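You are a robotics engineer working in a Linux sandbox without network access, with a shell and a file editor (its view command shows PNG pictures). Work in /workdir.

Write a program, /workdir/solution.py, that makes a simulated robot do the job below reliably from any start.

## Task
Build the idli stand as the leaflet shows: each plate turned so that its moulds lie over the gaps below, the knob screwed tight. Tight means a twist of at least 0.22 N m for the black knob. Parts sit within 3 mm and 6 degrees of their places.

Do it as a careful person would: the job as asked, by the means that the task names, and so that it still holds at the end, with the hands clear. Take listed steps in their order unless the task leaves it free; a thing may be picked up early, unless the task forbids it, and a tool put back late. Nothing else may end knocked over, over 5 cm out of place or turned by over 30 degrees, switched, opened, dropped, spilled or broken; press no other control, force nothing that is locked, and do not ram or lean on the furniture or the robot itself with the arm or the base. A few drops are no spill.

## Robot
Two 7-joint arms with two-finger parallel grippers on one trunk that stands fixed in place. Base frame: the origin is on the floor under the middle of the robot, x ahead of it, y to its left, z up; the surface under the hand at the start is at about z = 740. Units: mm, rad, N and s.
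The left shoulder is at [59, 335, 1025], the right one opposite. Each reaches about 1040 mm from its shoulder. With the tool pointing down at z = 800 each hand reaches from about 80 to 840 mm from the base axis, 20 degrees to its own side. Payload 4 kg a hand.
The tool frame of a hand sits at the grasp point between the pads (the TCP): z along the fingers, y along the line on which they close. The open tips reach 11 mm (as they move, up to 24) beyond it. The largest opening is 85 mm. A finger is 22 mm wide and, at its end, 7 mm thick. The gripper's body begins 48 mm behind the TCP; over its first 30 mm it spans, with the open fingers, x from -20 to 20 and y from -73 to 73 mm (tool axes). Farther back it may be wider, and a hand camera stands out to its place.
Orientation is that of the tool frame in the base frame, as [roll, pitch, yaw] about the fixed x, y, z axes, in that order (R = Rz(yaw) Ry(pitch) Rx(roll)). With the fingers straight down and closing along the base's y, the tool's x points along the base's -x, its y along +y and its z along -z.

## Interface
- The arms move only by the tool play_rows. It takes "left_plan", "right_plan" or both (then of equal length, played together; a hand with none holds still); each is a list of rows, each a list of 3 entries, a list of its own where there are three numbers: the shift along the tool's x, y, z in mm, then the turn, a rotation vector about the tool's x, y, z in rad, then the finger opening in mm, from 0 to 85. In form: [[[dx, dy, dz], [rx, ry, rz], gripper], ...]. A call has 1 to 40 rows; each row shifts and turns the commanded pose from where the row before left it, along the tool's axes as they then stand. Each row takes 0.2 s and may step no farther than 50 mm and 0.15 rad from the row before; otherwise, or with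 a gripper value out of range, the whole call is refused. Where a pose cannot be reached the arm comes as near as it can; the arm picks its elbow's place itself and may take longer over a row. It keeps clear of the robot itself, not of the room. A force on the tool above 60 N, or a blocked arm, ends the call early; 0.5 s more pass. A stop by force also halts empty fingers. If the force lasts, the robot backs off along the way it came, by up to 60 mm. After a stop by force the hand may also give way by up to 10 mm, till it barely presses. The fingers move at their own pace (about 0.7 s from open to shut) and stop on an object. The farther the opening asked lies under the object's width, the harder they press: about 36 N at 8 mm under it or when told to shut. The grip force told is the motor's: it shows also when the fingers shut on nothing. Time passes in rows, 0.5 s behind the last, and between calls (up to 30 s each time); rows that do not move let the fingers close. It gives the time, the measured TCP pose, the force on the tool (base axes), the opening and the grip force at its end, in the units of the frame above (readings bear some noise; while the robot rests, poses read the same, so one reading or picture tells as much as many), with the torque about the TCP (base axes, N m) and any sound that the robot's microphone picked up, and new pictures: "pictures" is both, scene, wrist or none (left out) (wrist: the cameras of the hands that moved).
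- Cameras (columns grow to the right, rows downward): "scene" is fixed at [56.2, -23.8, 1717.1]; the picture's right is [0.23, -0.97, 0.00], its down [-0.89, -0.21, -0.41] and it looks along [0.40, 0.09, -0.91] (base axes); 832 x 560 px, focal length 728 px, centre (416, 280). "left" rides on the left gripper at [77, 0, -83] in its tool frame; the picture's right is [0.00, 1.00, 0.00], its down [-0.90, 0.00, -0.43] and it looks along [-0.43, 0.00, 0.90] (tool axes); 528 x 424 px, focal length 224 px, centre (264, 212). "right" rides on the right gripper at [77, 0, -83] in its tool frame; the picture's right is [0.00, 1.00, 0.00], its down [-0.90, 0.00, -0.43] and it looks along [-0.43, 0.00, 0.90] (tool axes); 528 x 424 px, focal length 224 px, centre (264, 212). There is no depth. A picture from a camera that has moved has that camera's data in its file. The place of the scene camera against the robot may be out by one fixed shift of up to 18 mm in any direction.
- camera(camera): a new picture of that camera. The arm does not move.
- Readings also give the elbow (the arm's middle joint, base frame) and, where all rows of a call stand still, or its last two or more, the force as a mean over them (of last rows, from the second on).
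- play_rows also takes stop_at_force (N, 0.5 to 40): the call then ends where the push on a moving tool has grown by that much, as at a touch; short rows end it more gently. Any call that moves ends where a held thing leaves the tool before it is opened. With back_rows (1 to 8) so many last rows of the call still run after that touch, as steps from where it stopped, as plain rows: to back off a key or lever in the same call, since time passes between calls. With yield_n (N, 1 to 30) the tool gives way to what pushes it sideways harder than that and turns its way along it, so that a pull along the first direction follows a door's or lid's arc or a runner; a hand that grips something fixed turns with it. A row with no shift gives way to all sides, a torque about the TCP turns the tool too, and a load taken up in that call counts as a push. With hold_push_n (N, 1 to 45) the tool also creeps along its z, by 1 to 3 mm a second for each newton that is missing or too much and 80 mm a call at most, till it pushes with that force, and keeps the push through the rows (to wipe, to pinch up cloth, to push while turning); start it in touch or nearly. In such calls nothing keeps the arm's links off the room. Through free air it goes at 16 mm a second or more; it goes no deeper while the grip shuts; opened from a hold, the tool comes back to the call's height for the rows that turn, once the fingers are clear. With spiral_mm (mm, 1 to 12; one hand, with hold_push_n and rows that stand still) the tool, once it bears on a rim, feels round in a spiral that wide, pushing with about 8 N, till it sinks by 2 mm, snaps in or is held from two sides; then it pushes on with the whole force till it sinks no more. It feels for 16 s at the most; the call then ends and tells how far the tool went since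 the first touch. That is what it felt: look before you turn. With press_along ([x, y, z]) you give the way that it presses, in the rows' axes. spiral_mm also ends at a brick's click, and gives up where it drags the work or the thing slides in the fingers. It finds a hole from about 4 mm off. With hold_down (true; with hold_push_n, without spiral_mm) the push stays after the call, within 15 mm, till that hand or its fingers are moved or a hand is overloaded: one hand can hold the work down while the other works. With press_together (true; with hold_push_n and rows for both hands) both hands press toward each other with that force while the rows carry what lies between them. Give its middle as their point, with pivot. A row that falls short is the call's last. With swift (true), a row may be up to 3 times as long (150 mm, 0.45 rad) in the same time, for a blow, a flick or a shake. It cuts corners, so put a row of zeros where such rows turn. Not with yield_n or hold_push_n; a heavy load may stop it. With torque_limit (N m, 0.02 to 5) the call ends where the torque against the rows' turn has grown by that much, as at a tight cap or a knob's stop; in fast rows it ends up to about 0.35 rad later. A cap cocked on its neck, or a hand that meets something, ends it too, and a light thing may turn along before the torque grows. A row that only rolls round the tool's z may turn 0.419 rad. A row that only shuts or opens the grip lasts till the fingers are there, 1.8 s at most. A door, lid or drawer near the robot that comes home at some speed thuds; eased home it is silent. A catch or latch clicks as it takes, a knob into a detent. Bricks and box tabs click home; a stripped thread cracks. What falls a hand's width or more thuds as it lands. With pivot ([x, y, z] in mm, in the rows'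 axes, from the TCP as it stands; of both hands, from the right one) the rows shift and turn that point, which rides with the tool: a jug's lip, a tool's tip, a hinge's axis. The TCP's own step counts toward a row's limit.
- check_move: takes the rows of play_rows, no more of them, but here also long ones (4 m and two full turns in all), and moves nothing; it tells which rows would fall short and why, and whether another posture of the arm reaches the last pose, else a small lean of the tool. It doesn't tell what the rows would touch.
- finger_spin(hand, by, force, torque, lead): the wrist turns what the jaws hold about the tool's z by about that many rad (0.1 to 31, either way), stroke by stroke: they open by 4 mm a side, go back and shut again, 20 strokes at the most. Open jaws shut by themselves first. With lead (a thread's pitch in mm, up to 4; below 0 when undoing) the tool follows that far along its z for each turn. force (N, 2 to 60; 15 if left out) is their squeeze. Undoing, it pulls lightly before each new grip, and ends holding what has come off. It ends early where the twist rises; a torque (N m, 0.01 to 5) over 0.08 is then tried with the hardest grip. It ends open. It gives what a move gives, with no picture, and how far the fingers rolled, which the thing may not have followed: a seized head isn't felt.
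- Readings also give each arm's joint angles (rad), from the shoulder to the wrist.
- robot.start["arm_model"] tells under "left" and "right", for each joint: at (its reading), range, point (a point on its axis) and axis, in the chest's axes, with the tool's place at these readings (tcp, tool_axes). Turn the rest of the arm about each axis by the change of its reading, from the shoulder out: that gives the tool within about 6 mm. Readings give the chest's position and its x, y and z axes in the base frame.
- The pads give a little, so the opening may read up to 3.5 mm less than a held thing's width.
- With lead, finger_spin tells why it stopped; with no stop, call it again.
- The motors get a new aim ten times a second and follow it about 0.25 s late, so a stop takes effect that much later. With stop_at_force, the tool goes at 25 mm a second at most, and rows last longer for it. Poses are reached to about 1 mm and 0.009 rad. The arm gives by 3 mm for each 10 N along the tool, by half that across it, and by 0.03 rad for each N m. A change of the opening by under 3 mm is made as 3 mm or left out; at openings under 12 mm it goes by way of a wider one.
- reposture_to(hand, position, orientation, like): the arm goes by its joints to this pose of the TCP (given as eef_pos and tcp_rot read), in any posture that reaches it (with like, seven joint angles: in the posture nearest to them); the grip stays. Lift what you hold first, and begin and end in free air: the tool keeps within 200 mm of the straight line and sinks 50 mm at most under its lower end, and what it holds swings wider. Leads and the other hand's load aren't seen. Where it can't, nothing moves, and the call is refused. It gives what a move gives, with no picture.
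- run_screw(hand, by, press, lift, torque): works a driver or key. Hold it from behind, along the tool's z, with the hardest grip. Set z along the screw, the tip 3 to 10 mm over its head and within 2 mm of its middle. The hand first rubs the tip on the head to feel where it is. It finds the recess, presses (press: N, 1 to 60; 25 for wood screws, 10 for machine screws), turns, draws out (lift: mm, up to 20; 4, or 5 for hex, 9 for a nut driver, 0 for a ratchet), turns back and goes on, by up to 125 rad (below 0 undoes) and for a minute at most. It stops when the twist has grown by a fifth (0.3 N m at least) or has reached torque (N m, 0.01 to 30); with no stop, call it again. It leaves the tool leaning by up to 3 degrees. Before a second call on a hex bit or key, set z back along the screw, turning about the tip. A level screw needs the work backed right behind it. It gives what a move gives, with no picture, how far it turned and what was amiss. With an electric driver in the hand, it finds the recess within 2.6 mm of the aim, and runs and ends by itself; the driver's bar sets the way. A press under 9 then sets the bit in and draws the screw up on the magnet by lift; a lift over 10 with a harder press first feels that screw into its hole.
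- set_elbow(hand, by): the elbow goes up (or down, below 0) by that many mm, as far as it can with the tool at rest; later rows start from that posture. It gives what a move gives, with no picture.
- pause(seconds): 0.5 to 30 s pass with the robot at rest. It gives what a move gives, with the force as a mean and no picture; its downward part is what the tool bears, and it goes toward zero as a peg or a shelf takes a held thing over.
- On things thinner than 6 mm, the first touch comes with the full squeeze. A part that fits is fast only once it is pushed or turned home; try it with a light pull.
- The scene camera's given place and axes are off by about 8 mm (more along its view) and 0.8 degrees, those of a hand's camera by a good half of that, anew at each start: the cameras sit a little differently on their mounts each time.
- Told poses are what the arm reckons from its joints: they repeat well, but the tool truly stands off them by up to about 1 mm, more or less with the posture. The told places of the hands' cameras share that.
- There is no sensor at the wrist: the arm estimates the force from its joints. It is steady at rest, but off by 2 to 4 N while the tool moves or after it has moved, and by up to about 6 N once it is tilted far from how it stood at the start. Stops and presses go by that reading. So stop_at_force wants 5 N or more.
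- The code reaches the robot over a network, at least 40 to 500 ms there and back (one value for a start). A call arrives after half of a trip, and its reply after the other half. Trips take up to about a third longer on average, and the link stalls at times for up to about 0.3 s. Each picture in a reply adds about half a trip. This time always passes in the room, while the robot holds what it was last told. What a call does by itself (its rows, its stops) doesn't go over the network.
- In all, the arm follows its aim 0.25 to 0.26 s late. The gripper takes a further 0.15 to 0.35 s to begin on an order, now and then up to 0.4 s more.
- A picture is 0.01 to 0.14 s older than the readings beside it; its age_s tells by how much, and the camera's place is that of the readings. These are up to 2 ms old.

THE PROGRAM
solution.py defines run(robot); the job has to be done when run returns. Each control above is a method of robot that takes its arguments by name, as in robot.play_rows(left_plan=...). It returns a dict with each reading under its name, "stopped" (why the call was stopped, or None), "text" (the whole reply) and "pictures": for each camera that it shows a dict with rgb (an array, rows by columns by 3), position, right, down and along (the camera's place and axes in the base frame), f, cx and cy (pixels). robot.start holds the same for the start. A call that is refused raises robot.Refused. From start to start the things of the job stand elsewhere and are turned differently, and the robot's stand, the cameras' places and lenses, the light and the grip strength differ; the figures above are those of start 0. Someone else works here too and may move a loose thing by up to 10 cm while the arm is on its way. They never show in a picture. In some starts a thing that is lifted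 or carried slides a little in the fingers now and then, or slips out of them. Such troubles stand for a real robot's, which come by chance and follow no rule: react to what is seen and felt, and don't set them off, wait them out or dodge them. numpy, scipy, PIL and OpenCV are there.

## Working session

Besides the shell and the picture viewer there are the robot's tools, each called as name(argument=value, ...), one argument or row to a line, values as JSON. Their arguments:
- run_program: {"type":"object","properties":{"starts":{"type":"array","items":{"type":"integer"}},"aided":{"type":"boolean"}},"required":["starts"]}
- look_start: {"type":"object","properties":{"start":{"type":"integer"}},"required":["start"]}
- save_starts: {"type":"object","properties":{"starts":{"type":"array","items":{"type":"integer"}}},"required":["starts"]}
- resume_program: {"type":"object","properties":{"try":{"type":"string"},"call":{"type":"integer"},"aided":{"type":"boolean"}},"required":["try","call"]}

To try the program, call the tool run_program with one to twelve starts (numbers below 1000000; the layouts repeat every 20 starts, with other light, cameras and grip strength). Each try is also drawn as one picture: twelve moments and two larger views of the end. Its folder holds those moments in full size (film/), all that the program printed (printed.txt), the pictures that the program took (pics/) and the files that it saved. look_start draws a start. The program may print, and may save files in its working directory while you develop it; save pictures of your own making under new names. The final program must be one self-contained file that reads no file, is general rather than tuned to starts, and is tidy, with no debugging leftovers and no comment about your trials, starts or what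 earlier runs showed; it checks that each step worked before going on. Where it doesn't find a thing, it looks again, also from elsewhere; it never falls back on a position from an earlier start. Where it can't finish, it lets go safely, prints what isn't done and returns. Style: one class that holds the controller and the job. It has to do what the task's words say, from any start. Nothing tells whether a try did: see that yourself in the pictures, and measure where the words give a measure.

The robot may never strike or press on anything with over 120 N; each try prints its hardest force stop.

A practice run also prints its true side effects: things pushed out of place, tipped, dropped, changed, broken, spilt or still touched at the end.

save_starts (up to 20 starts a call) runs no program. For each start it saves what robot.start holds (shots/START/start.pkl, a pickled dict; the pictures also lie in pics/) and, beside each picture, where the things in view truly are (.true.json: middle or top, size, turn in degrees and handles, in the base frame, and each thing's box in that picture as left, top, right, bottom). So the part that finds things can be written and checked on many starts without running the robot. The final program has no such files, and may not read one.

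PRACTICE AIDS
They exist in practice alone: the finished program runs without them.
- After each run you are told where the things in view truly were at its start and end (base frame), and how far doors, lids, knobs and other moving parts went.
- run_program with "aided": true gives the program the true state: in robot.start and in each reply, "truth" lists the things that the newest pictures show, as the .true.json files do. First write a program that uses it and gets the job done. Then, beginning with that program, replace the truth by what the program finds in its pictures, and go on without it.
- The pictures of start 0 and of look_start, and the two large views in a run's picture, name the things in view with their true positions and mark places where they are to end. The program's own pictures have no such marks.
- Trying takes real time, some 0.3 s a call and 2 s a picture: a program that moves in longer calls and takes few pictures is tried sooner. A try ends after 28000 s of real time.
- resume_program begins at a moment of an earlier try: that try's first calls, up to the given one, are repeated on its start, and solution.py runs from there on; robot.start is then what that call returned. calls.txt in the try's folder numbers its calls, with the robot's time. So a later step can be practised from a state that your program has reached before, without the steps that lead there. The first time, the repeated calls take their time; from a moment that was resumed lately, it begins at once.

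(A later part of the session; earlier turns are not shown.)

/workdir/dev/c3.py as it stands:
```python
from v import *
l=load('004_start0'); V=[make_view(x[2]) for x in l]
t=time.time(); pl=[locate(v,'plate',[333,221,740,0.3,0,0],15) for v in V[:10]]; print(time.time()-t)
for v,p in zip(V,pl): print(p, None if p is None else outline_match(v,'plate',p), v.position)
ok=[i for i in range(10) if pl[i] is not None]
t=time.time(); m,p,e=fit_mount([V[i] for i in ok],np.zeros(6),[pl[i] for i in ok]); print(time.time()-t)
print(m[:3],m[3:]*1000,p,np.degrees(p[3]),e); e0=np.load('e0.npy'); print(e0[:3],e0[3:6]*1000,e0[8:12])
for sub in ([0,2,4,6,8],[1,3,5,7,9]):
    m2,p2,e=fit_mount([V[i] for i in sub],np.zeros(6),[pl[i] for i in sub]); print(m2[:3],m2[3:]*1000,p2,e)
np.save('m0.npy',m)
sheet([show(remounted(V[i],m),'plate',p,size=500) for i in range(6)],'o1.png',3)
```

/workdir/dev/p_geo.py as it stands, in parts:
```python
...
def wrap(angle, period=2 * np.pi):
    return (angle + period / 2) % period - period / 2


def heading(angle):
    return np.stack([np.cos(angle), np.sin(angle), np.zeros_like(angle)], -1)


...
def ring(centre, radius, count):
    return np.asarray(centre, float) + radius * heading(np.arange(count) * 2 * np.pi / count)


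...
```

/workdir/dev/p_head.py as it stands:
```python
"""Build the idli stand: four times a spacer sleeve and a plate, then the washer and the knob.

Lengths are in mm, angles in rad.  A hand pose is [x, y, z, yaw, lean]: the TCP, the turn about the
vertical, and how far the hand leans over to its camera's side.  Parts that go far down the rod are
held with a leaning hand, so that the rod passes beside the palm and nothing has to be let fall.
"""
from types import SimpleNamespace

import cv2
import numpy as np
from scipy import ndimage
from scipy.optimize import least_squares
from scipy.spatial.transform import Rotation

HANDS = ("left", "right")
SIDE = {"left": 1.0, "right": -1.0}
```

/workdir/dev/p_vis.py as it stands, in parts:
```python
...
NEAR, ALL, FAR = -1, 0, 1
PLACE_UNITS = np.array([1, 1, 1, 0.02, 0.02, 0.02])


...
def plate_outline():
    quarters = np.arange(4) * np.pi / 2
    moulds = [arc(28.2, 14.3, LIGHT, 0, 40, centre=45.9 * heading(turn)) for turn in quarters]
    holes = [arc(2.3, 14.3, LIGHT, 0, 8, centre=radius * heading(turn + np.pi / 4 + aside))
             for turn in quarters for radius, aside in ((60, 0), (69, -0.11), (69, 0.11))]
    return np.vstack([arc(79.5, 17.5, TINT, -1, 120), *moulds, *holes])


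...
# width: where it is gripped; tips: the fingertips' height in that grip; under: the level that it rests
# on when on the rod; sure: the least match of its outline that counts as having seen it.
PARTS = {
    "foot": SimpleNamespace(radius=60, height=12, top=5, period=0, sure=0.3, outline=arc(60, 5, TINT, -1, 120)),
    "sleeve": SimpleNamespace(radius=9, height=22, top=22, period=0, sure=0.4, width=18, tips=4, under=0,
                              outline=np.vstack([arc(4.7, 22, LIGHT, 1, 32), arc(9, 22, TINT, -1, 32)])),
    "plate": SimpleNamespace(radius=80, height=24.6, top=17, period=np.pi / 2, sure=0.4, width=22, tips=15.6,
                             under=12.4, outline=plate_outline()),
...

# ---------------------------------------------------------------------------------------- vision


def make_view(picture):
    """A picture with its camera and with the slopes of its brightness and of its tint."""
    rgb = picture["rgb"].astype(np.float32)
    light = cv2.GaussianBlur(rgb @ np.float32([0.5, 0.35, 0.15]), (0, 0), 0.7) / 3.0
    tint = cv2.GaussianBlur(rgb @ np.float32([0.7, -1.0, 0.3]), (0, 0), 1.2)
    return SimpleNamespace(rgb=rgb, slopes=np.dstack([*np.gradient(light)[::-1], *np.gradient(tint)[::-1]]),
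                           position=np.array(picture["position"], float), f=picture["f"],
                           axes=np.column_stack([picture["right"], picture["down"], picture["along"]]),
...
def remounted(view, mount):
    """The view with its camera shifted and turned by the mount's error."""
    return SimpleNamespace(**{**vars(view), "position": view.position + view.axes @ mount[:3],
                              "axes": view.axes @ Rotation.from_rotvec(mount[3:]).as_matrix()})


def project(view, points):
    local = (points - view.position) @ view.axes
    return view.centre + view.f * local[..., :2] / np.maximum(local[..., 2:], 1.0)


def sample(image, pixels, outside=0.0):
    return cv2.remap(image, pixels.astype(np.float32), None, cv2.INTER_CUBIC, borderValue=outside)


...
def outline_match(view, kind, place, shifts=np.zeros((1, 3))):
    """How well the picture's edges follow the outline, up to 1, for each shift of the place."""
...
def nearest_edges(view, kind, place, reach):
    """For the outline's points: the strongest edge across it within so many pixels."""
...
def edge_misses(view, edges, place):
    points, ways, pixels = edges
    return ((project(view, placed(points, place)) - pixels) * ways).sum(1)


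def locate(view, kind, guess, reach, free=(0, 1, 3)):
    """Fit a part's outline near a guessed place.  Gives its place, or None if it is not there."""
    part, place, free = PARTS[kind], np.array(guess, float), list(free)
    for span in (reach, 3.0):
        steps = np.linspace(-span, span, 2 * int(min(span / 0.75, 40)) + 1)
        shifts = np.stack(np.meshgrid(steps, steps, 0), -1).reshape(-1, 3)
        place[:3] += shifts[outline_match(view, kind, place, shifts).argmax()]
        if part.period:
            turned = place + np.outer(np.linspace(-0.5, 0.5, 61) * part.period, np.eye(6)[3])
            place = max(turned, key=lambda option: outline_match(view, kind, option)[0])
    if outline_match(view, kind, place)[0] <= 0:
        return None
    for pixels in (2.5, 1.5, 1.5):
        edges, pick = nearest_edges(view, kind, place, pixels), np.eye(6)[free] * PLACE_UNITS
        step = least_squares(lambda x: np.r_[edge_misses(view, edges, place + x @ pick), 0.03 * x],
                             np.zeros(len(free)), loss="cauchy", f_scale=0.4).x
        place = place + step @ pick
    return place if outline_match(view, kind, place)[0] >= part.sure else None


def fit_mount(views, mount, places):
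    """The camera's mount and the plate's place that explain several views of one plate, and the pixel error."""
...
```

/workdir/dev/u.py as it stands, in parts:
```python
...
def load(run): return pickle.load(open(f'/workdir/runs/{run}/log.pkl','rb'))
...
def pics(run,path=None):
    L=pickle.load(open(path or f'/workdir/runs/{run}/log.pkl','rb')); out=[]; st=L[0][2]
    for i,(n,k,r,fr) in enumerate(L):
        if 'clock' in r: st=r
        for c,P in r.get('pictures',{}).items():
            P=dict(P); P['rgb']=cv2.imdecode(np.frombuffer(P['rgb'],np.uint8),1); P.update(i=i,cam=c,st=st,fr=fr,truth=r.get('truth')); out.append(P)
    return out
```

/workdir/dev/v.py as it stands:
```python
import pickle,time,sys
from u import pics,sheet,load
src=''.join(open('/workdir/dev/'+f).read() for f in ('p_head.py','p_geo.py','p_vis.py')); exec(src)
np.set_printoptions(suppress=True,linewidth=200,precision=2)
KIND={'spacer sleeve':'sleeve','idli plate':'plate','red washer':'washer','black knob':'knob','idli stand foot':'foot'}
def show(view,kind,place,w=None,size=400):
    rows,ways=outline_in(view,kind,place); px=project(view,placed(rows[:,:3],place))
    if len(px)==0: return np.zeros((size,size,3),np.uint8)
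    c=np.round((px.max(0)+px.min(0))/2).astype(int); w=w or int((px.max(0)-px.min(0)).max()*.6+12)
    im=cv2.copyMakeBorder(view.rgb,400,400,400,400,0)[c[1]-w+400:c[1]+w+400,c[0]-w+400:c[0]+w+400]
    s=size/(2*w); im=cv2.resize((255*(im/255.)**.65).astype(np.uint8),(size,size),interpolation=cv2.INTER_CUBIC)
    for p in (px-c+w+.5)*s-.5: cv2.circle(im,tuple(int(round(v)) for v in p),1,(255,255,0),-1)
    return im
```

View /workdir/dev/o1.png

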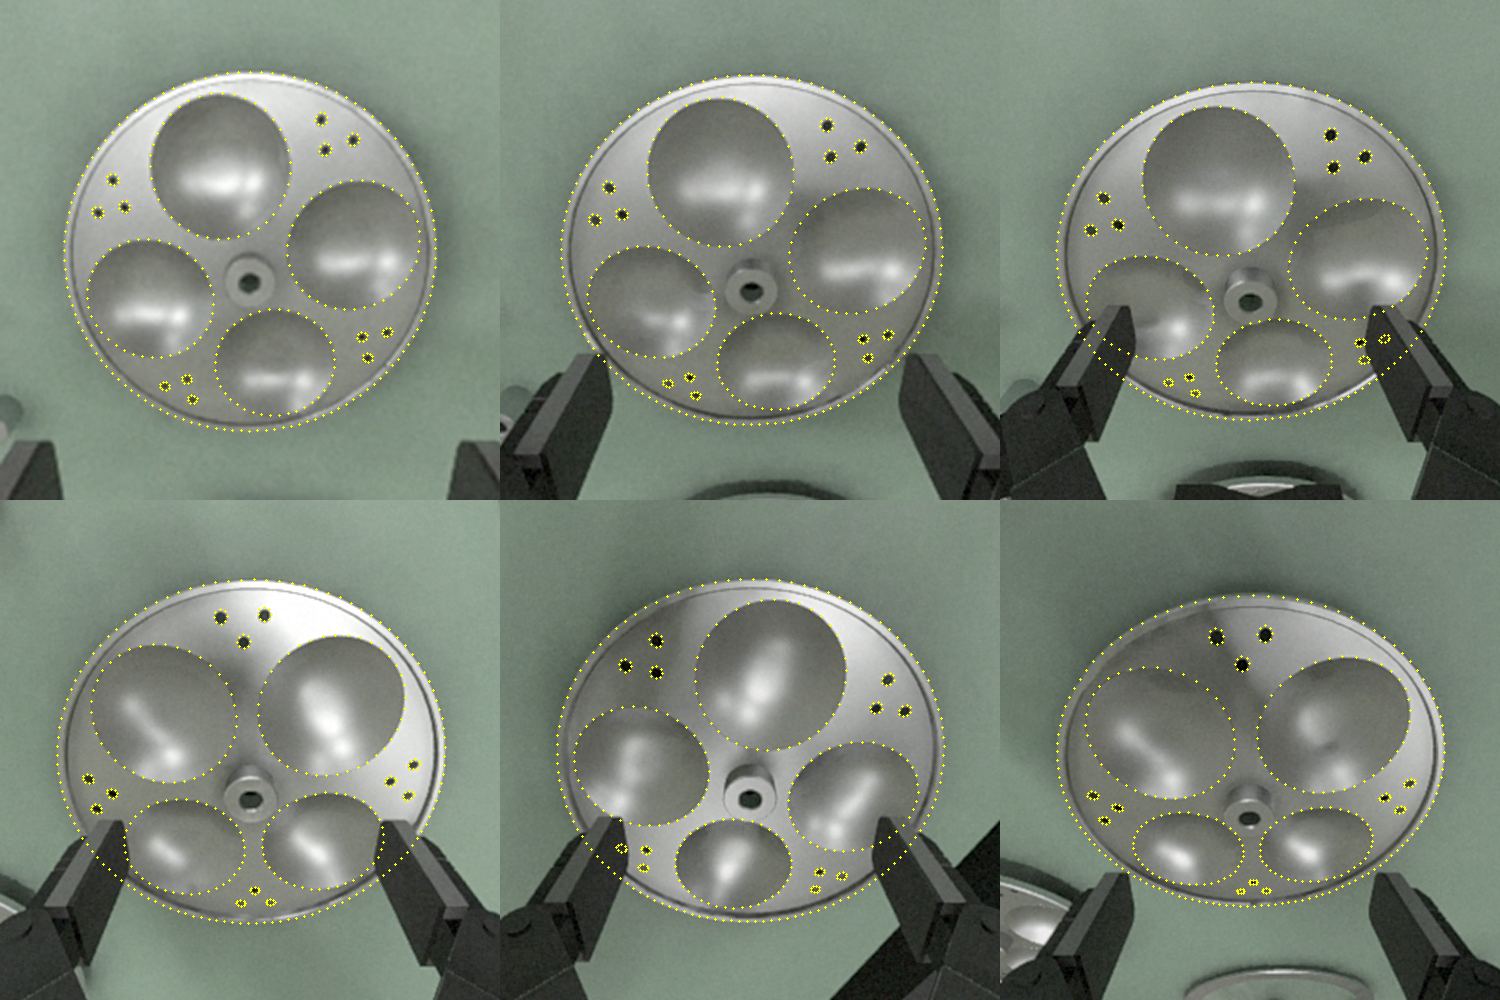

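```bash
cd /workdir/dev; cat > c4.py <<'EOF'
from v import *
l=load('004_start0'); e0=np.load('e0.npy'); V=[remounted(make_view(x[2]),e0[:6]) for x in l[:10]]
place=np.r_[e0[8:10],e0[10]-14.3,e0[11],0,0]
for name,sel in (('rim',lambda p:p[:,2]>17),('mould',lambda p:(p[:,2]<17)&(np.abs(wrap(np.arctan2(p[:,1],p[:,0]),np.pi/2))<0.668)&(np.min([abs(np.linalg.norm(p[:,:2]-45.9*heading(np.array(k*np.pi/2))[:2],axis=1)-28.2) for k in range(4)],0)<1e-3)),('hole',lambda p:(p[:,2]<17)&(np.min([abs(np.linalg.norm(p[:,:2]-45.9*heading(np.array(k*np.pi/2))[:2],axis=1)-28.2) for k in range(4)],0)>1e-3))):
    E=[]
    for v in V:
        e=nearest_edges(v,'plate',place,2.0); k=sel(e[0]); E.append([a[k] for a in e])
    O=PARTS['plate'].outline
    def res(x):
        r=[]
        for v,(p,w,q) in zip(V,E):
            n=O[np.argmin(np.linalg.norm(p[:,None]-O[:,:3],axis=2),1),3:6]
            c=p-n*{'rim':79.5,'mould':28.2,'hole':2.3}[name]; c[:,2]=0; c/=np.maximum(np.linalg.norm(c,axis=1,keepdims=True),1)
            r.append(edge_misses(v,(p+x[0]*n+[0,0,x[1]]+x[2]*c,w,q),place))
        return np.r_[np.concatenate(r),x*1e-3]
    s=least_squares(res,np.zeros(3),loss='cauchy',f_scale=.3); print(name,s.x,np.median(abs(res(np.zeros(3)))),np.median(abs(s.fun)),len(s.fun))
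EOF
python c4.py
```

```text
rim [ 0.09 -0.19  0.  ] 0.2999999999999966 0.27486844798089943 1126
mould [ 0.02 -0.08 -0.1 ] 0.2999999999999924 0.25832736253213817 1482
hole [-0.38 -0.08 -0.24] 0.500000000000008 0.17026235529509948 924
```

```bash
cd /workdir/dev; sed -i 's/arc(2.3, 14.3, LIGHT, 0, 8/arc(2.0, 14.3, LIGHT, 0, 8/; s/((60, 0), (69, -0.11), (69, 0.11))/((59.8, 0), (68.8, -0.11), (68.8, 0.11))/; s/centre=45.9 \*/centre=45.8 */' p_vis.py; python c3.py | tail -5; cat > c5.py <<'EOF'
from v import *
P=pics('006_start0'); V=[make_view(p) for p in P]
M={'left':np.load('m0.npy')}
idx=[4,10,44-1,75,76,55,56]; idx=[4,75,76,49,1]
pl=[locate(V[i],'plate',[316,-232,740,0,0,0],15) for i in idx]; ok=[k for k in range(len(idx)) if pl[k] is not None]
for p in pl:
    if p is not None: p[3]=wrap(p[3],np.pi/2)
M['right'],p,e=fit_mount([V[idx[k]] for k in ok],np.zeros(6),[pl[k] for k in ok]); print(ok,M['right'][:3],M['right'][3:]*1000,p,e)
pickle.dump(M,open('M0.pkl','wb'))
rng=np.random.default_rng(0); res={}
for k in PARTS: PARTS[k].sure=0
for i,p in enumerate(P):
    if p['cam']=='scene' or not p['truth']: continue
    v=remounted(V[i],M[p['cam']]); tcp=np.array(p['st'][p['cam']+'_eef_pos'])
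    for t in p['truth']:
        if t['name'] not in KIND: continue
        k=KIND[t['name']]; c=np.array(t['centre']); z=c[2]-PARTS[k].height/2 if k!='foot' else 740
        if abs(z-740)<1.5: z=740
        if np.linalg.norm(c[:2]-tcp[:2])>70: continue
        true=np.r_[c[:2],z,np.radians(t['yaw']),0,0]
        g=true+np.r_[rng.uniform(-6,6,2),0,rng.uniform(-1,1),0,0]
        r=locate(v,k,g,10)
        g2=true+np.r_[40*heading(np.array(rng.uniform(0,7))),0,0,0]; n=locate(v,k,g2,10)
        d=np.full(4,np.nan) if r is None else np.r_[(r-true)[:2],np.degrees(wrap(r[3]-true[3],PARTS[k].period)) if PARTS[k].period else 0,outline_match(v,k,r)]
        res.setdefault(k,[]).append(f"{i}:z{z-740:.0f} h{tcp[2]-z:.0f} {d[0]:.1f},{d[1]:.1f},{d[2]:.0f} m{d[3]:.2f} n{0 if n is None else outline_match(v,k,n)[0]:.2f}")
for k,r in res.items(): print(k); print(' | '.join(x for x in r if k not in ('sleeve','plate','foot') or 1)[:5200])
EOF
python c5.py
```

```text
0.13250184059143066
[-2.77  0.93 -1.07] [-3.15 -3.14  1.72] [332.22 220.83 740.2    0.26   0.     0.  ] 15.116713952379603 0.2283455046771053
[-2.8   1.07 -1.03] [-2.04 -2.86  2.24] [332.26 220.88 754.5    1.83]
[-2.76  0.69 -0.38] [-2.81 -3.11  2.53] [332.19 220.86 739.49   0.26   0.     0.  ] 0.22097543006418452
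[-2.7   0.81 -1.2 ] [-4.09 -3.8   2.07] [332.27 220.8  740.34   0.26   0.     0.  ] 0.2249437460619333
[0, 1, 2, 4] [ 3.58 -3.16  6.07] [ -3.33  -7.77 -10.11] [ 317.01 -229.58  734.05   -0.02    0.      0.  ] 0.2173032963007799
plate
1:z0 h256 -0.9,3.3,0 m0.79 n0.17 | 2:z0 h281 -0.4,0.4,-0 m0.85 n0.15 | 15:z0 h86 -0.3,0.8,-0 m0.73 n0.19 | 16:z0 h42 -0.2,0.2,-0 m0.62 n0.12 | 17:z0 h41 -0.1,0.2,-0 m0.67 n0.14 | 18:z30 h41 0.2,0.4,-0 m0.60 n0.16 | 19:z195 h41 -0.3,-0.3,-0 m0.42 n0.18 | 21:z22 h41 -0.6,-0.5,-1 m0.59 n0.17 | 23:z22 h188 -0.6,-0.9,-1 m0.78 n0.13 | 29:z22 h204 -0.5,-0.4,-1 m0.73 n0.17 | 31:z22 h160 -0.5,-0.6,-1 m0.71 n0.12 | 33:z22 h188 -0.7,-0.5,-1 m0.77 n0.10 | 35:z0 h84 -0.8,-0.1,0 m0.83 n0.12 | 36:z0 h39 -0.5,-0.3,0 m0.66 n0.11 | 37:z0 h40 -0.9,-0.2,-0 m0.62 n0.08 | 38:z31 h39 -0.7,-0.1,-0 m0.61 n0.09 | 39:z195 h39 -0.6,-0.4,0 m0.45 n0.12 | 39:z22 h212 0.3,9.6,18 m0.15 n0.11 | 41:z157 h39 -0.6,0.2,0 m0.48 n0.09 | 41:z22 h174 -8.9,-4.9,-1 m0.13 n0.10 | 43:z56 h153 -4.7,2.3,-5 m0.31 n0.16 | 43:z22 h187 1.1,1.1,30 m0.23 n0.26 | 49:z56 h166 3.8,0.4,0 m0.56 n0.14 | 49:z22 h200 -1.8,9.3,13 m0.20 n0.18 | 51:z56 h148 4.0,0.3,0 m0.48 n0.13 | 51:z22 h182 10.1,-8.7,-36 m0.26 n0.18 | 53:z56 h153 -7.1,2.0,-8 m0.35 n0.15 | 53:z22 h187 1.3,0.8,-19 m0.23 n0.11 | 55:z0 h84 1.6,2.0,2 m0.42 n0.11 | 56:z0 h38 6.2,5.5,-6 m0.26 n0.12 | 57:z0 h39 7.2,-3.2,9 m0.25 n0.13 | 58:z30 h39 4.5,-4.4,5 m0.26 n0.10 | 59:z56 h177 -7.2,10.8,-37 m0.17 n0.15 | 59:z22 h211 5.3,14.7,27 m0.12 n0.13 | 59:z194 h39 0.5,2.4,4 m0.25 n0.13 | 61:z56 h165 8.6,-6.4,27 m0.11 n0.18 | 61:z22 h199 -1.6,5.3,8 m0.13 n0.15 | 61:z182 h39 0.5,2.8,3 m0.24 n0.12 | 63:z56 h153 1.5,1.1,20 m0.21 n0.13 | 63:z22 h187 1.3,1.0,-13 m0.22 n0.13 | 63:z90 h119 0.7,1.2,-2 m0.33 n0.10 | 69:z56 h166 0.7,13.0,-17 m0.15 n0.18 | 69:z22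 h200 -6.9,14.8,-40 m0.20 n0.16 | 69:z90 h132 2.1,-0.8,-1 m0.47 n0.14 | 71:z56 h174 -11.6,-4.1,-40 m0.25 n0.18 | 71:z22 h208 -2.4,6.4,-38 m0.21 n0.19 | 71:z90 h140 3.1,-0.6,0 m0.45 n0.14 | 73:z56 h153 1.4,1.8,7 m0.23 n0.11 | 73:z22 h187 1.0,1.2,-16 m0.23 n0.12 | 73:z90 h119 0.4,2.8,-1 m0.36 n0.15 | 75:z0 h84 -2.4,7.6,3 m0.36 n0.13 | 76:z0 h39 1.8,5.9,-2 m0.25 n0.08 | 77:z0 h39 2.7,3.9,4 m0.23 n0.08 | 78:z31 h39 1.9,2.5,1 m0.23 n0.10 | 79:z56 h177 -9.0,-5.7,18 m0.14 n0.15 | 79:z194 h39 1.4,2.0,-4 m0.20 n0.09 | 79:z22 h211 -7.7,6.3,44 m0.15 n0.11 | 79:z90 h143 -5.0,2.8,-34 m0.16 n0.13 | 81:z56 h190 -5.9,6.3,-15 m0.16 n0.14 | 81:z207 h39 2.0,3.8,3 m0.23 n0.11 | 81:z22 h224 2.5,-10.8,41 m0.12 n0.09 | 81:z90 h156 16.0,-5.8,-25 m0.11 n0.13 | 83:z56 h153 15.6,-1.5,37 m0.16 n0.15 | 83:z125 h84 -0.1,3.6,2 m0.30 n0.15 | 83:z22 h187 1.2,0.9,36 m0.20 n0.13 | 83:z90 h119 0.8,1.2,-2 m0.24 n0.11 | 89:z56 h165 0.6,1.4,38 m0.17 n0.11 | 89:z125 h96 3.2,4.3,-2 m0.29 n0.15 | 89:z22 h199 1.7,-1.4,36 m0.19 n0.07 | 89:z90 h131 -1.7,-0.3,-29 m0.16 n0.16 | 91:z56 h198 1.1,1.6,44 m0.22 n0.13 | 91:z125 h129 3.0,2.8,-0 m0.38 n0.12 | 91:z22 h232 2.2,-1.3,6 m0.21 n0.13 | 91:z90 h164 -7.6,-0.3,-36 m0.19 n0.14 | 93:z56 h153 -8.9,3.9,-10 m0.18 n0.11 | 93:z125 h84 6.8,2.2,-15 m0.25 n0.15 | 93:z22 h187 1.1,0.7,-40 m0.22 n0.16 | 93:z90 h119 1.0,1.7,-1 m0.26 n0.18 | 99:z56 h172 -5.0,4.0,12 m0.20 n0.09 | 99:z125 h103 3.9,-0.9,-1 m0.40 n0.13 | 99:z22 h206 13.1,3.2,5 m0.16 n0.17 | 99:z90 h138 -1.7,10.1,1 m0.16 n0.12 | 101:z56 h139 -2.3,1.4,10 m0.14 n0.12 | 101:z125 h70 -1.6,1.4,-8 m0.30 n0.10 | 101:z22 h173 -12.1,3.5,38 m0.12 n0.10 | 101:z90 h105 -10.5,11.3,-25 m0.13 n0.19 | 103:z56 h137 -3.8,0.9,-1 m0.16 n0.11 | 103:z125 h68 -1.9,-0.9,-1 m0.30 n0.12 | 103:z22 h171 -11.0,14.3,24 m0.14 n0.16 | 103:z90 h103 -8.9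,3.1,24 m0.16 n0.12 | 105:z56 h137 -2.2,-1.1,-3 m0.15 n0.13 | 105:z125 h68 -0.8,-1.1,-1 m0.29 n0.12 | 105:z22 h171 -8.5,-5.2,41 m0.14 n0.09 | 105:z90 h103 5.9,-6.3,29 m0.16 n0.09 | 107:z56 h135 -5.2,10.0,-12 m0.14 n0.12 | 107:z124 h67 -1.9,-1.5,-2 m0.30 n0.12 | 107:z22 h169 -11.6,-4.7,-18 m0.15 n0.12 | 107:z90 h101 -11.2,4.0,42 m0.15 n0.14 | 109:z56 h136 -0.9,1.2,3 m0.16 n0.16 | 109:z124 h68 -1.7,-0.5,-1 m0.31 n0.11 | 109:z22 h170 -1.0,-2.6,31 m0.15 n0.12 | 109:z90 h102 -2.3,4.3,40 m0.16 n0.08 | 111:z56 h196 -6.4,15.5,44 m0.23 n0.19 | 111:z124 h128 -1.5,2.8,2 m0.42 n0.12 | 111:z22 h230 -5.2,0.2,37 m0.14 n0.12 | 111:z90 h162 -2.8,13.9,32 m0.21 n0.20
foot
3:z0 h210 -1.0,0.1,0 m0.76 n0.07 | 9:z0 h225 -0.8,0.3,0 m0.73 n0.07 | 11:z0 h43 -0.6,0.2,0 m0.50 n0.06 | 13:z0 h210 -1.1,-0.3,0 m0.72 n0.08 | 19:z0 h236 -0.7,0.7,0 m0.63 n0.07 | 21:z0 h63 5.5,4.7,0 m0.11 n0.07 | 23:z0 h210 -11.9,14.5,0 m0.17 n0.24 | 29:z0 h225 -6.6,2.2,0 m0.00 n0.09 | 31:z0 h182 -16.2,16.4,0 m0.09 n0.05 | 33:z0 h210 -5.6,-14.1,0 m0.09 n0.18 | 39:z0 h234 0.3,-7.0,0 m0.03 n0.09 | 41:z0 h196 8.4,-6.7,0 m0.03 n0.01 | 43:z0 h209 -7.4,6.0,0 m0.13 n0.11 | 49:z0 h221 -4.0,-9.4,0 m0.02 n0.04 | 51:z0 h204 6.6,2.4,0 m0.01 n0.16 | 53:z0 h209 -6.4,7.6,0 m0.13 n0.10 | 59:z0 h232 1.5,10.7,0 m0.04 n0.12 | 61:z0 h221 7.2,-4.5,0 m0.07 n0.02 | 63:z0 h208 -9.2,1.2,0 m0.13 n0.10 | 69:z0 h222 3.1,6.8,0 m0.03 n0.17 | 71:z0 h230 6.5,1.7,0 m0.02 n0.14 | 73:z0 h208 -7.1,7.1,0 m0.15 n0.10 | 79:z0 h233 16.2,-13.9,0 m0.03 n0.11 | 81:z0 h246 2.8,12.6,0 m0.01 n0.03 | 83:z0 h209 -11.6,-7.9,0 m0.13 n0.06 | 89:z0 h220 -8.9,12.4,0 m0.14 n0.09 | 91:z0 h254 6.0,3.8,0 m0.05 n0.04 | 93:z0 h208 -6.6,8.6,0 m0.14 n0.07 | 99:z0 h228 15.3,-8.4,0 m0.03 n0.12 | 101:z0 h194 -2.8,-9.4,0 m0.02 n0.08 | 103:z0 h193 10.7,14.1,0 m0.06 n0.04 | 105:z0 h192 11.6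,10.2,0 m0.07 n0.07 | 107:z0 h191 nan,nan,nan mnan n0.10 | 109:z0 h192 11.5,12.6,0 m0.05 n0.11 | 111:z0 h252 -16.2,-11.9,0 m0.14 n0.02
sleeve
5:z0 h75 -0.1,-0.4,0 m0.89 n0.31 | 5:z0 h75 0.0,0.2,0 m0.87 n0.21 | 6:z0 h30 0.5,-2.2,0 m0.63 n0.02 | 6:z0 h30 -0.2,-1.0,0 m0.71 n0.14 | 7:z0 h30 0.3,-2.2,0 m0.64 n0.22 | 7:z0 h30 0.1,-0.3,0 m0.55 n0.22 | 8:z0 h61 -0.0,-0.3,0 m0.89 n0.16 | 8:z30 h31 -0.2,0.7,0 m0.55 n0.39 | 9:z194 h31 -0.2,-0.7,0 m0.34 n0.11 | 11:z12 h31 -0.5,0.5,0 m0.36 n0.20 | 13:z12 h198 3.6,-1.1,0 m0.20 n0.30 | 19:z12 h224 -0.7,-0.2,0 m0.23 n0.20 | 21:z12 h51 -7.5,-7.9,0 m0.17 n0.28 | 23:z12 h198 6.0,2.3,0 m0.34 n0.19 | 25:z0 h75 -0.9,-1.2,0 m0.90 n0.19 | 26:z0 h29 -1.1,-1.5,0 m0.77 n0.19 | 27:z0 h30 -0.3,-0.8,0 m0.63 n0.12 | 28:z30 h30 0.2,1.8,0 m0.66 n0.30 | 29:z196 h29 -2.6,-1.3,0 m0.37 n0.22 | 29:z12 h213 4.0,3.6,0 m0.30 n0.15 | 31:z152 h30 -1.4,-1.0,0 m0.40 n0.16 | 31:z12 h170 5.8,4.8,0 m0.33 n0.23 | 33:z152 h58 -0.8,-0.1,0 m0.49 n0.11 | 33:z12 h198 -8.1,1.9,0 m0.25 n0.20 | 39:z152 h82 12.1,-1.9,0 m0.16 n0.14 | 39:z12 h222 -6.9,2.2,0 m0.05 n0.18 | 41:z46 h150 10.4,-1.0,0 m0.10 n0.07 | 41:z12 h184 -3.8,7.5,0 m0.06 n0.09 | 43:z46 h163 -7.0,5.2,0 m0.39 n0.22 | 43:z12 h197 15.6,-3.9,0 m0.36 n0.21 | 45:z0 h72 2.7,2.8,0 m0.88 n0.05 | 46:z0 h27 3.5,4.7,0 m0.79 n0.18 | 47:z0 h27 4.4,4.5,0 m0.61 n0.47 | 48:z30 h28 3.8,4.2,0 m0.65 n0.17 | 49:z194 h27 3.8,4.7,0 m0.55 n0.15 | 49:z46 h175 0.3,-3.4,0 m0.39 n0.21 | 49:z12 h209 -2.4,-12.7,0 m0.39 n0.29 | 51:z176 h28 3.7,4.1,0 m0.54 n0.20 | 51:z46 h158 0.4,-3.6,0 m0.42 n0.20 | 51:z12 h192 -1.9,-13.9,0 m0.44 n0.16 | 53:z81 h128 -2.6,4.0,0 m0.35 n0.07 | 53:z46 h163 1.7,1.2,0 m0.23 n0.21 | 53:z12 h197 5.3,2.3,0 m0.17 n0.22 | 59:z81 h151 -4.1,3.6,0 m0.12 n0.09 | 59:z46 h186 -3.3,-4.1,0 m0.01 n0.10 | 59:z12 h220 nan,nan,nan mnan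 n0.06 | 61:z81 h140 2.1,6.5,0 m0.07 n0.15 | 61:z46 h175 -8.2,5.2,0 m0.05 n0.14 | 61:z12 h209 8.7,9.2,0 m0.01 n0.13 | 63:z81 h128 -6.7,4.2,0 m0.36 n0.23 | 63:z46 h162 -6.0,-2.0,0 m0.15 n0.28 | 63:z12 h196 0.0,-12.4,0 m0.15 n0.15 | 65:z0 h72 4.2,0.7,0 m0.86 n0.02 | 66:z0 h27 5.9,2.2,0 m0.77 n0.05 | 67:z0 h27 5.7,2.6,0 m0.62 n0.19 | 68:z31 h27 5.2,2.7,0 m0.55 n0.10 | 69:z81 h141 1.7,-2.9,0 m0.42 n0.21 | 69:z46 h176 2.8,-1.1,0 m0.22 n0.08 | 69:z12 h210 4.9,15.5,0 m0.17 n0.19 | 69:z195 h27 3.6,5.2,0 m0.58 n0.23 | 71:z81 h149 2.0,-2.5,0 m0.38 n0.16 | 71:z46 h184 2.1,-5.1,0 m0.19 n0.20 | 71:z12 h218 6.5,9.6,0 m0.17 n0.33 | 71:z203 h27 3.9,5.5,0 m0.58 n0.20 | 73:z81 h127 -4.4,9.0,0 m0.30 n0.16 | 73:z46 h162 4.6,1.8,0 m0.13 n0.25 | 73:z12 h196 12.6,9.8,0 m0.06 n0.22 | 73:z115 h93 -3.6,4.7,0 m0.34 n0.28 | 79:z81 h152 0.7,-12.4,0 m0.18 n0.09 | 79:z46 h187 -3.9,2.7,0 m0.00 n0.02 | 79:z12 h221 -8.2,7.2,0 m0.07 n0.17 | 79:z115 h118 -7.9,-12.5,0 m0.13 n0.15 | 81:z81 h165 2.0,-17.2,0 m0.12 n0.10 | 81:z46 h200 5.2,1.1,0 m0.00 n0.06 | 81:z12 h234 -0.4,6.2,0 m0.04 n0.06 | 81:z115 h131 -8.2,-9.8,0 m0.18 n0.13 | 83:z81 h128 -11.7,-11.4,0 m0.27 n0.26 | 83:z46 h163 -4.7,-12.2,0 m0.09 n0.25 | 83:z12 h197 -8.7,-6.1,0 m0.23 n0.19 | 83:z115 h94 -4.5,8.7,0 m0.34 n0.24 | 89:z81 h139 9.5,-13.2,0 m0.30 n0.25 | 89:z46 h174 0.8,-7.0,0 m0.14 n0.26 | 89:z12 h208 2.7,-12.3,0 m0.14 n0.14 | 89:z115 h105 -4.8,6.1,0 m0.30 n0.21 | 91:z81 h173 11.1,-7.5,0 m0.10 n0.28 | 91:z46 h208 13.3,-0.3,0 m0.14 n0.17 | 91:z12 h242 7.8,-15.9,0 m0.15 n0.17 | 91:z115 h139 5.5,-4.0,0 m0.32 n0.23 | 93:z81 h127 12.9,12.1,0 m0.14 n0.24 | 93:z46 h162 -4.5,14.1,0 m0.26 n0.29 | 93:z12 h196 -2.0,-1.2,0 m0.21 n0.23 | 93:z115 h93 2.5,0.6,0 m0.37 n0.19 | 99:z81 h147 0.8,-4.6,0 m0.26 n0.08 | 99:z46 h182 10.9,-0.2,0 m0.22 n0.34 | 99:z12 h216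 -2.4,-11.7,0 m0.18 n0.13 | 99:z115 h113 6.9,-1.9,0 m0.29 n0.25 | 101:z81 h113 9.7,-8.4,0 m0.20 n0.14 | 101:z46 h148 5.5,-6.2,0 m0.11 n0.34 | 101:z12 h182 5.7,-9.6,0 m0.04 n0.17 | 101:z115 h79 7.3,-1.9,0 m0.33 n0.17 | 103:z81 h112 12.7,10.5,0 m0.28 n0.14 | 103:z46 h147 6.1,7.9,0 m0.14 n0.17 | 103:z12 h181 nan,nan,nan mnan n0.08 | 103:z115 h78 -2.9,-0.0,0 m0.36 n0.22 | 105:z81 h111 12.4,15.1,0 m0.37 n0.19 | 105:z46 h146 8.6,7.6,0 m0.12 n0.12 | 105:z12 h180 -9.0,6.9,0 m0.09 n0.18 | 105:z115 h77 -2.3,-0.9,0 m0.32 n0.20 | 107:z80 h111 17.0,7.2,0 m0.32 n0.14 | 107:z46 h145 -3.7,-14.4,0 m0.12 n0.26 | 107:z12 h179 8.3,-6.6,0 m0.16 n0.06 | 107:z115 h76 -1.6,0.6,0 m0.32 n0.22 | 109:z80 h112 11.9,1.3,0 m0.23 n0.25 | 109:z46 h146 8.6,11.7,0 m0.14 n0.22 | 109:z12 h180 nan,nan,nan mnan n0.25 | 109:z115 h77 -2.1,0.2,0 m0.33 n0.16 | 111:z80 h172 6.8,9.7,0 m0.37 n0.24 | 111:z46 h206 -16.6,6.0,0 m0.16 n0.23 | 111:z12 h240 6.1,-5.4,0 m0.01 n0.33 | 111:z115 h137 -5.1,1.5,0 m0.31 n0.07
washer
45:z0 h72 0.7,1.8,0 m0.97 n0.05 | 46:z0 h27 0.3,3.3,0 m0.87 n0.03 | 47:z0 h27 0.4,3.3,0 m0.86 n0.13 | 48:z0 h58 0.7,2.1,0 m0.95 n0.03 | 85:z0 h70 -0.9,4.0,0 m0.95 n0.05 | 86:z0 h25 -3.0,6.6,0 m0.70 n0.09 | 87:z0 h26 -3.4,5.9,0 m0.55 n0.04 | 88:z30 h26 -2.6,5.5,0 m0.58 n0.17 | 89:z194 h26 -1.5,8.0,0 m0.48 n0.10 | 91:z228 h26 -1.9,7.1,0 m0.38 n0.14 | 93:z150 h59 -5.1,4.5,0 m0.82 n0.10 | 99:z150 h78 3.0,1.8,0 m0.92 n0.03 | 101:z150 h45 4.2,3.5,0 m0.31 n0.05 | 103:z150 h44 -4.4,0.7,0 m0.41 n0.07 | 105:z150 h43 -3.6,1.0,0 m0.32 n0.12 | 107:z148 h43 -3.5,1.7,0 m0.31 n0.16 | 109:z148 h44 -4.2,1.1,0 m0.30 n0.16 | 111:z148 h104 -2.9,1.6,0 m0.27 n0.18
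knob
95:z0 h80 2.9,3.6,-17 m0.58 n0.10 | 96:z0 h34 3.4,6.4,-19 m0.41 n0.17 | 97:z0 h34 2.2,6.3,6 m0.40 n0.17 | 98:z30 h35 1.2,6.6,9 m0.33 n0.06 | 99:z194 h34 2.4,6.5,8 m0.31 n0.16 | 101:z160 h35 3.3,5.7,-21 m0.22 n0.00 | 103:z158 h36 -6.7,-0.5,-20 m0.42 n0.19 | 105:z156 h37 -8.2,-1.0,-9 m0.52 n0.10 | 107:z154 h38 -6.9,-0.4,-4 m0.63 n0.04 | 109:z154 h38 -7.9,-0.6,2 m0.59 n0.12 | 111:z154 h99 -4.2,1.4,21 m0.65 n0.27
```

```bash
cd /workdir/dev; python - <<'EOF'
s=open('p_vis.py').read()
a=s.index('def locate(')
s=s[:a]+'''def refine(views, kind, place, slack):
    """Fit a place to the edges near its outline; slack tells how far each of its six values may give."""
    start, moves = place, np.diag(slack)[np.asarray(slack) > 0]
    step = np.zeros(len(moves))
    for pixels in (2.5, 2.0, 1.5):
        edges = [nearest_edges(view, kind, place, pixels) for view in views]
        step = least_squares(lambda x: np.concatenate([0.4 * x] + [edge_misses(view, found, start + x @ moves)
                                                                   for view, found in zip(views, edges)]),
                             step, loss="soft_l1", f_scale=0.3).x
        place = start + step @ moves
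    return place


def locate(view, kind, guess, reach, slack=RESTING, sure=0.4):
    """Look for a part's outline within reach of a guessed place.  Gives its place, or None."""
    part, place = PARTS[kind], np.array(guess, float)
    for span in (reach, 3.0):
        steps = np.linspace(-span, span, 2 * int(min(span / 0.75, 40)) + 1)
        shifts = np.stack(np.meshgrid(steps, steps, 0), -1).reshape(-1, 3)
        place[:3] += shifts[outline_match(view, kind, place, shifts).argmax()]
        if part.period:
            turned = place + np.outer(np.linspace(-0.5, 0.5, 61) * part.period, np.eye(6)[3])
            place = max(turned, key=lambda option: outline_match(view, kind, option)[0])
    if outline_match(view, kind, place)[0] <= 0:
        return None
    place = refine([view], kind, place, slack)
    return place if outline_match(view, kind, place)[0] >= sure else None


def fit_mount(views, places):
    """The mount's error and the plate's place that explain several views of one plate, and the pixel error."""
    edges = [nearest_edges(view, "plate", near, 1.5) for view, near in zip(views, places)]
    x = np.r_[np.zeros(6), places[0][:4]]

    def misses(x):
        seen = [edge_misses(remounted(view, x[:6]), found, np.r_[x[6:], 0, 0]) for view, found in zip(views, edges)]
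        return np.concatenate([*seen, x[:6] * [0.1, 0.1, 0.1, 50, 50, 50]])

    fit = least_squares(misses, x, x_scale="jac", loss="soft_l1", f_scale=0.3)
    return fit.x[:6], np.r_[fit.x[6:], 0, 0], np.median(np.abs(fit.fun))


def from_above(view, level):
    """The view laid onto the map at a height: how unlike the green table it is, its log brightness, where it holds."""
    logs = np.log(cv2.GaussianBlur(view.rgb, (0, 0), 0.6) + 8)
    green = logs @ np.float32([-0.7, 1.0, -0.3])
    foreign = (np.percentile(green[:FINGER_ROW], 65) - green) / 0.14
    pixels = project(view, np.dstack([MAP, np.full(MAP.shape[:2], level)]))
    shown = (pixels > 1).all(-1) & (pixels < [green.shape[1] - 2, FINGER_ROW]).all(-1)
    return sample(foreign, pixels), sample(logs[..., 1], pixels), shown


def ring_mean(image, inner, outer):
    steps = np.arange(-(outer // MAP_STEP), outer // MAP_STEP + 1) * MAP_STEP
    radius = np.hypot(*np.meshgrid(steps, steps))
    kernel = ((radius >= inner) & (radius <= outer)).astype(np.float32)
    return cv2.filter2D(image.astype(np.float32), -1, kernel / kernel.sum())


def likeness(view, kind, table):
    """A map of how much each spot looks like such a part lying on the table, up to 1."""
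    part = PARTS[kind]
    foreign, light, shown = from_above(view, table + part.top)
    red, radius = foreign > 2.5, part.radius
    solid = np.clip(foreign, 0, 1) * (red == (kind == "washer"))
    around = radius + 4, radius + 11
    score = (np.minimum(ring_mean(solid, radius * 0.5, radius * 0.7), ring_mean(solid, radius * 0.72, radius * 0.93))
             - ring_mean(np.clip(foreign, 0, 1), *around))
    if kind == "sleeve":
        score = np.minimum(score + 0.2, 2.5 * (ring_mean(light, 5.5, 8) - ring_mean(light, 0, 2.5)))
    if kind == "knob":
        score = np.minimum(score, 4 * (ring_mean(light, *around) - ring_mean(light, 0, radius)))
    return score * (ring_mean(shown, *around) > 0.9)


def find_parts(views, kind, table):
    """The places of all parts of a kind that the views show on the table, the likeliest first."""
    scores = np.array([likeness(view, kind, table) for view in views])
    best, found = scores.max(0), []
    while best.max() > 0.45:
        spot = np.unravel_index(best.argmax(), best.shape)
        best[np.linalg.norm(MAP - MAP[spot], axis=-1) < 1.9 * PARTS[kind].radius] = 0
        guess = np.r_[MAP[spot], table, 0, 0, 0]
        place = locate(views[scores[:, spot[0], spot[1]].argmax()], kind, guess, 5)
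        if place is not None:
            found.append(place)
    return found


def find_clutter(views, table, known):
    """Points on whatever else stands on the table, taken to rise steeply from its edge."""
    maps = [from_above(view, table + 10) for view in views]
    free = np.any([shown & (cv2.blur(foreign, (3, 3)) < 0.4) for foreign, _, shown in maps], axis=0)
    taken = np.any([shown for _, _, shown in maps], axis=0) & ~free
    taken &= np.maximum.accumulate(free, axis=0)
    for place, radius in known:
        taken &= np.linalg.norm(MAP - place[:2], axis=-1) > radius + 25
    heights = np.minimum(45 + 2.7 * MAP_STEP * ndimage.distance_transform_edt(ndimage.binary_opening(taken, iterations=2)), 270)
    return np.dstack([MAP, table + heights])[::8, ::8][heights[::8, ::8] > 45]
'''
s=s.replace("PLACE_UNITS = np.array([1, 1, 1, 0.02, 0.02, 0.02])\n","")
s=s.replace("; sure: the least match of its outline that counts as having seen it.",".").replace(" sure=0.3,","").replace(" sure=0.4,","")
s=s.replace('''- vision

''','''- vision

FINGER_ROW = 248
MAP_STEP = 1.5
MAP = np.stack(np.meshgrid(np.arange(130, 900, MAP_STEP), np.arange(-600, 600, MAP_STEP), indexing="ij"), -1)
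RESTING = (5, 5, 0, 0.2, 0, 0)
LEVEL = (5, 5, 2, 0.2, 0, 0)
LOOSE = (5, 5, 5, 0.2, 0.1, 0.1)

''')
open('p_vis.py','w').write(s)
EOF
cat > c6.py <<'EOF'
from v import *
import json
tot={}
for s in range(20):
    st=pickle.load(open(f'/workdir/shots/{s}/start.pkl','rb'))
    T={tuple(t['centre']):t for c in ('left','right','scene') for t in (lambda j:j if isinstance(j,list) else j['things'])(json.load(open(f'/workdir/shots/{s}/pics/000_{c}.true.json')))}
    for c in ('left','right'):
        v=make_view(st['pictures'][c]); line=[]
        for name,k in KIND.items():
            sc=likeness(v,k,740); tr=[t for t in T.values() if t['name']==name]
            neg=sc.copy()
            for t in tr:
                d=np.linalg.norm(MAP-t['centre'][:2],axis=-1); neg[d<max(22,PARTS[k].radius*1.2)]=0
                px=project(v,ring(np.r_[t['centre'][:2],740+PARTS[k].top],PARTS[k].radius+16,16))
                if (px>2).all() and (px<[524,246]).all(): tot.setdefault(k+'+',[]).append((round(float(sc[d<14].max()),2),s,c[0],int(np.linalg.norm(v.position-t['centre']))))
            i=np.unravel_index(neg.argmax(),neg.shape); tot.setdefault(k+'-',[]).append((round(float(neg.max()),2),s,c[0],MAP[i].round().tolist()))
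for k,r in sorted(tot.items()): print(k,len(r),np.median([x[0] for x in r]),sorted(r,reverse=k[-1]=='-')[:6])
EOF
time python c6.py
```

```text
foot+ 34 0.88 [(0.82, 3, 'r', 419), (0.82, 18, 'r', 374), (0.83, 6, 'r', 361), (0.84, 5, 'r', 400), (0.84, 15, 'l', 447), (0.85, 4, 'r', 349)]
foot- 40 0.38 [(0.44, 9, 'r', [478.0, -440.0]), (0.44, 4, 'r', [475.0, -444.0]), (0.43, 19, 'r', [478.0, -459.0]), (0.43, 12, 'r', [474.0, -538.0]), (0.42, 16, 'r', [532.0, -396.0]), (0.41, 14, 'r', [526.0, -386.0])]
knob+ 17 0.72 [(0.51, 11, 'r', 462), (0.55, 10, 'r', 488), (0.61, 11, 'l', 497), (0.66, 18, 'r', 402), (0.67, 2, 'l', 433), (0.69, 0, 'l', 448)]
knob- 40 0.36 [(0.49, 1, 'r', [644.0, -600.0]), (0.47, 10, 'l', [460.0, 598.0]), (0.46, 3, 'l', [510.0, 598.0]), (0.42, 0, 'l', [462.0, 486.0]), (0.4, 13, 'r', [574.0, -57.0]), (0.4, 5, 'r', [650.0, -596.0])]
plate+ 32 0.86 [(0.76, 4, 'l', 572), (0.78, 19, 'r', 545), (0.82, 4, 'l', 454), (0.82, 17, 'r', 451), (0.83, 3, 'r', 386), (0.83, 7, 'r', 367)]
plate- 40 0.34 [(0.41, 15, 'r', [504.0, -501.0]), (0.4, 8, 'r', [430.0, -471.0]), (0.39, 18, 'r', [436.0, -411.0]), (0.39, 11, 'r', [421.0, -464.0]), (0.38, 19, 'r', [457.0, -466.0]), (0.38, 4, 'r', [456.0, -452.0])]
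sleeve+ 94 1.025 [(0.75, 19, 'l', 513), (0.76, 7, 'r', 502), (0.77, 10, 'r', 523), (0.77, 14, 'r', 520), (0.79, 16, 'l', 550), (0.79, 17, 'r', 439)]
sleeve- 40 0.59 [(0.68, 14, 'r', [554.0, -471.0]), (0.68, 13, 'r', [502.0, -534.0]), (0.68, 1, 'r', [496.0, -532.0]), (0.66, 0, 'r', [504.0, -526.0]), (0.65, 16, 'r', [559.0, -490.0]), (0.64, 11, 'r', [366.0, -528.0])]
washer+ 24 0.945 [(0.83, 17, 'r', 445), (0.85, 6, 'r', 372), (0.85, 15, 'l', 467), (0.87, 7, 'l', 474), (0.91, 13, 'l', 523), (0.91, 16, 'l', 516)]
washer- 40 0.03 [(0.09, 10, 'r', [310.0, 120.0]), (0.07, 8, 'r', [596.0, -458.0]), (0.06, 15, 'r', [538.0, -504.0]), (0.06, 13, 'r', [571.0, -52.0]), (0.06, 6, 'r', [488.0, -351.0]), (0.06, 3, 'r', [354.0, 116.0])]
real	0m21.753s
user	0m21.748s
sys	0m0.785s
```

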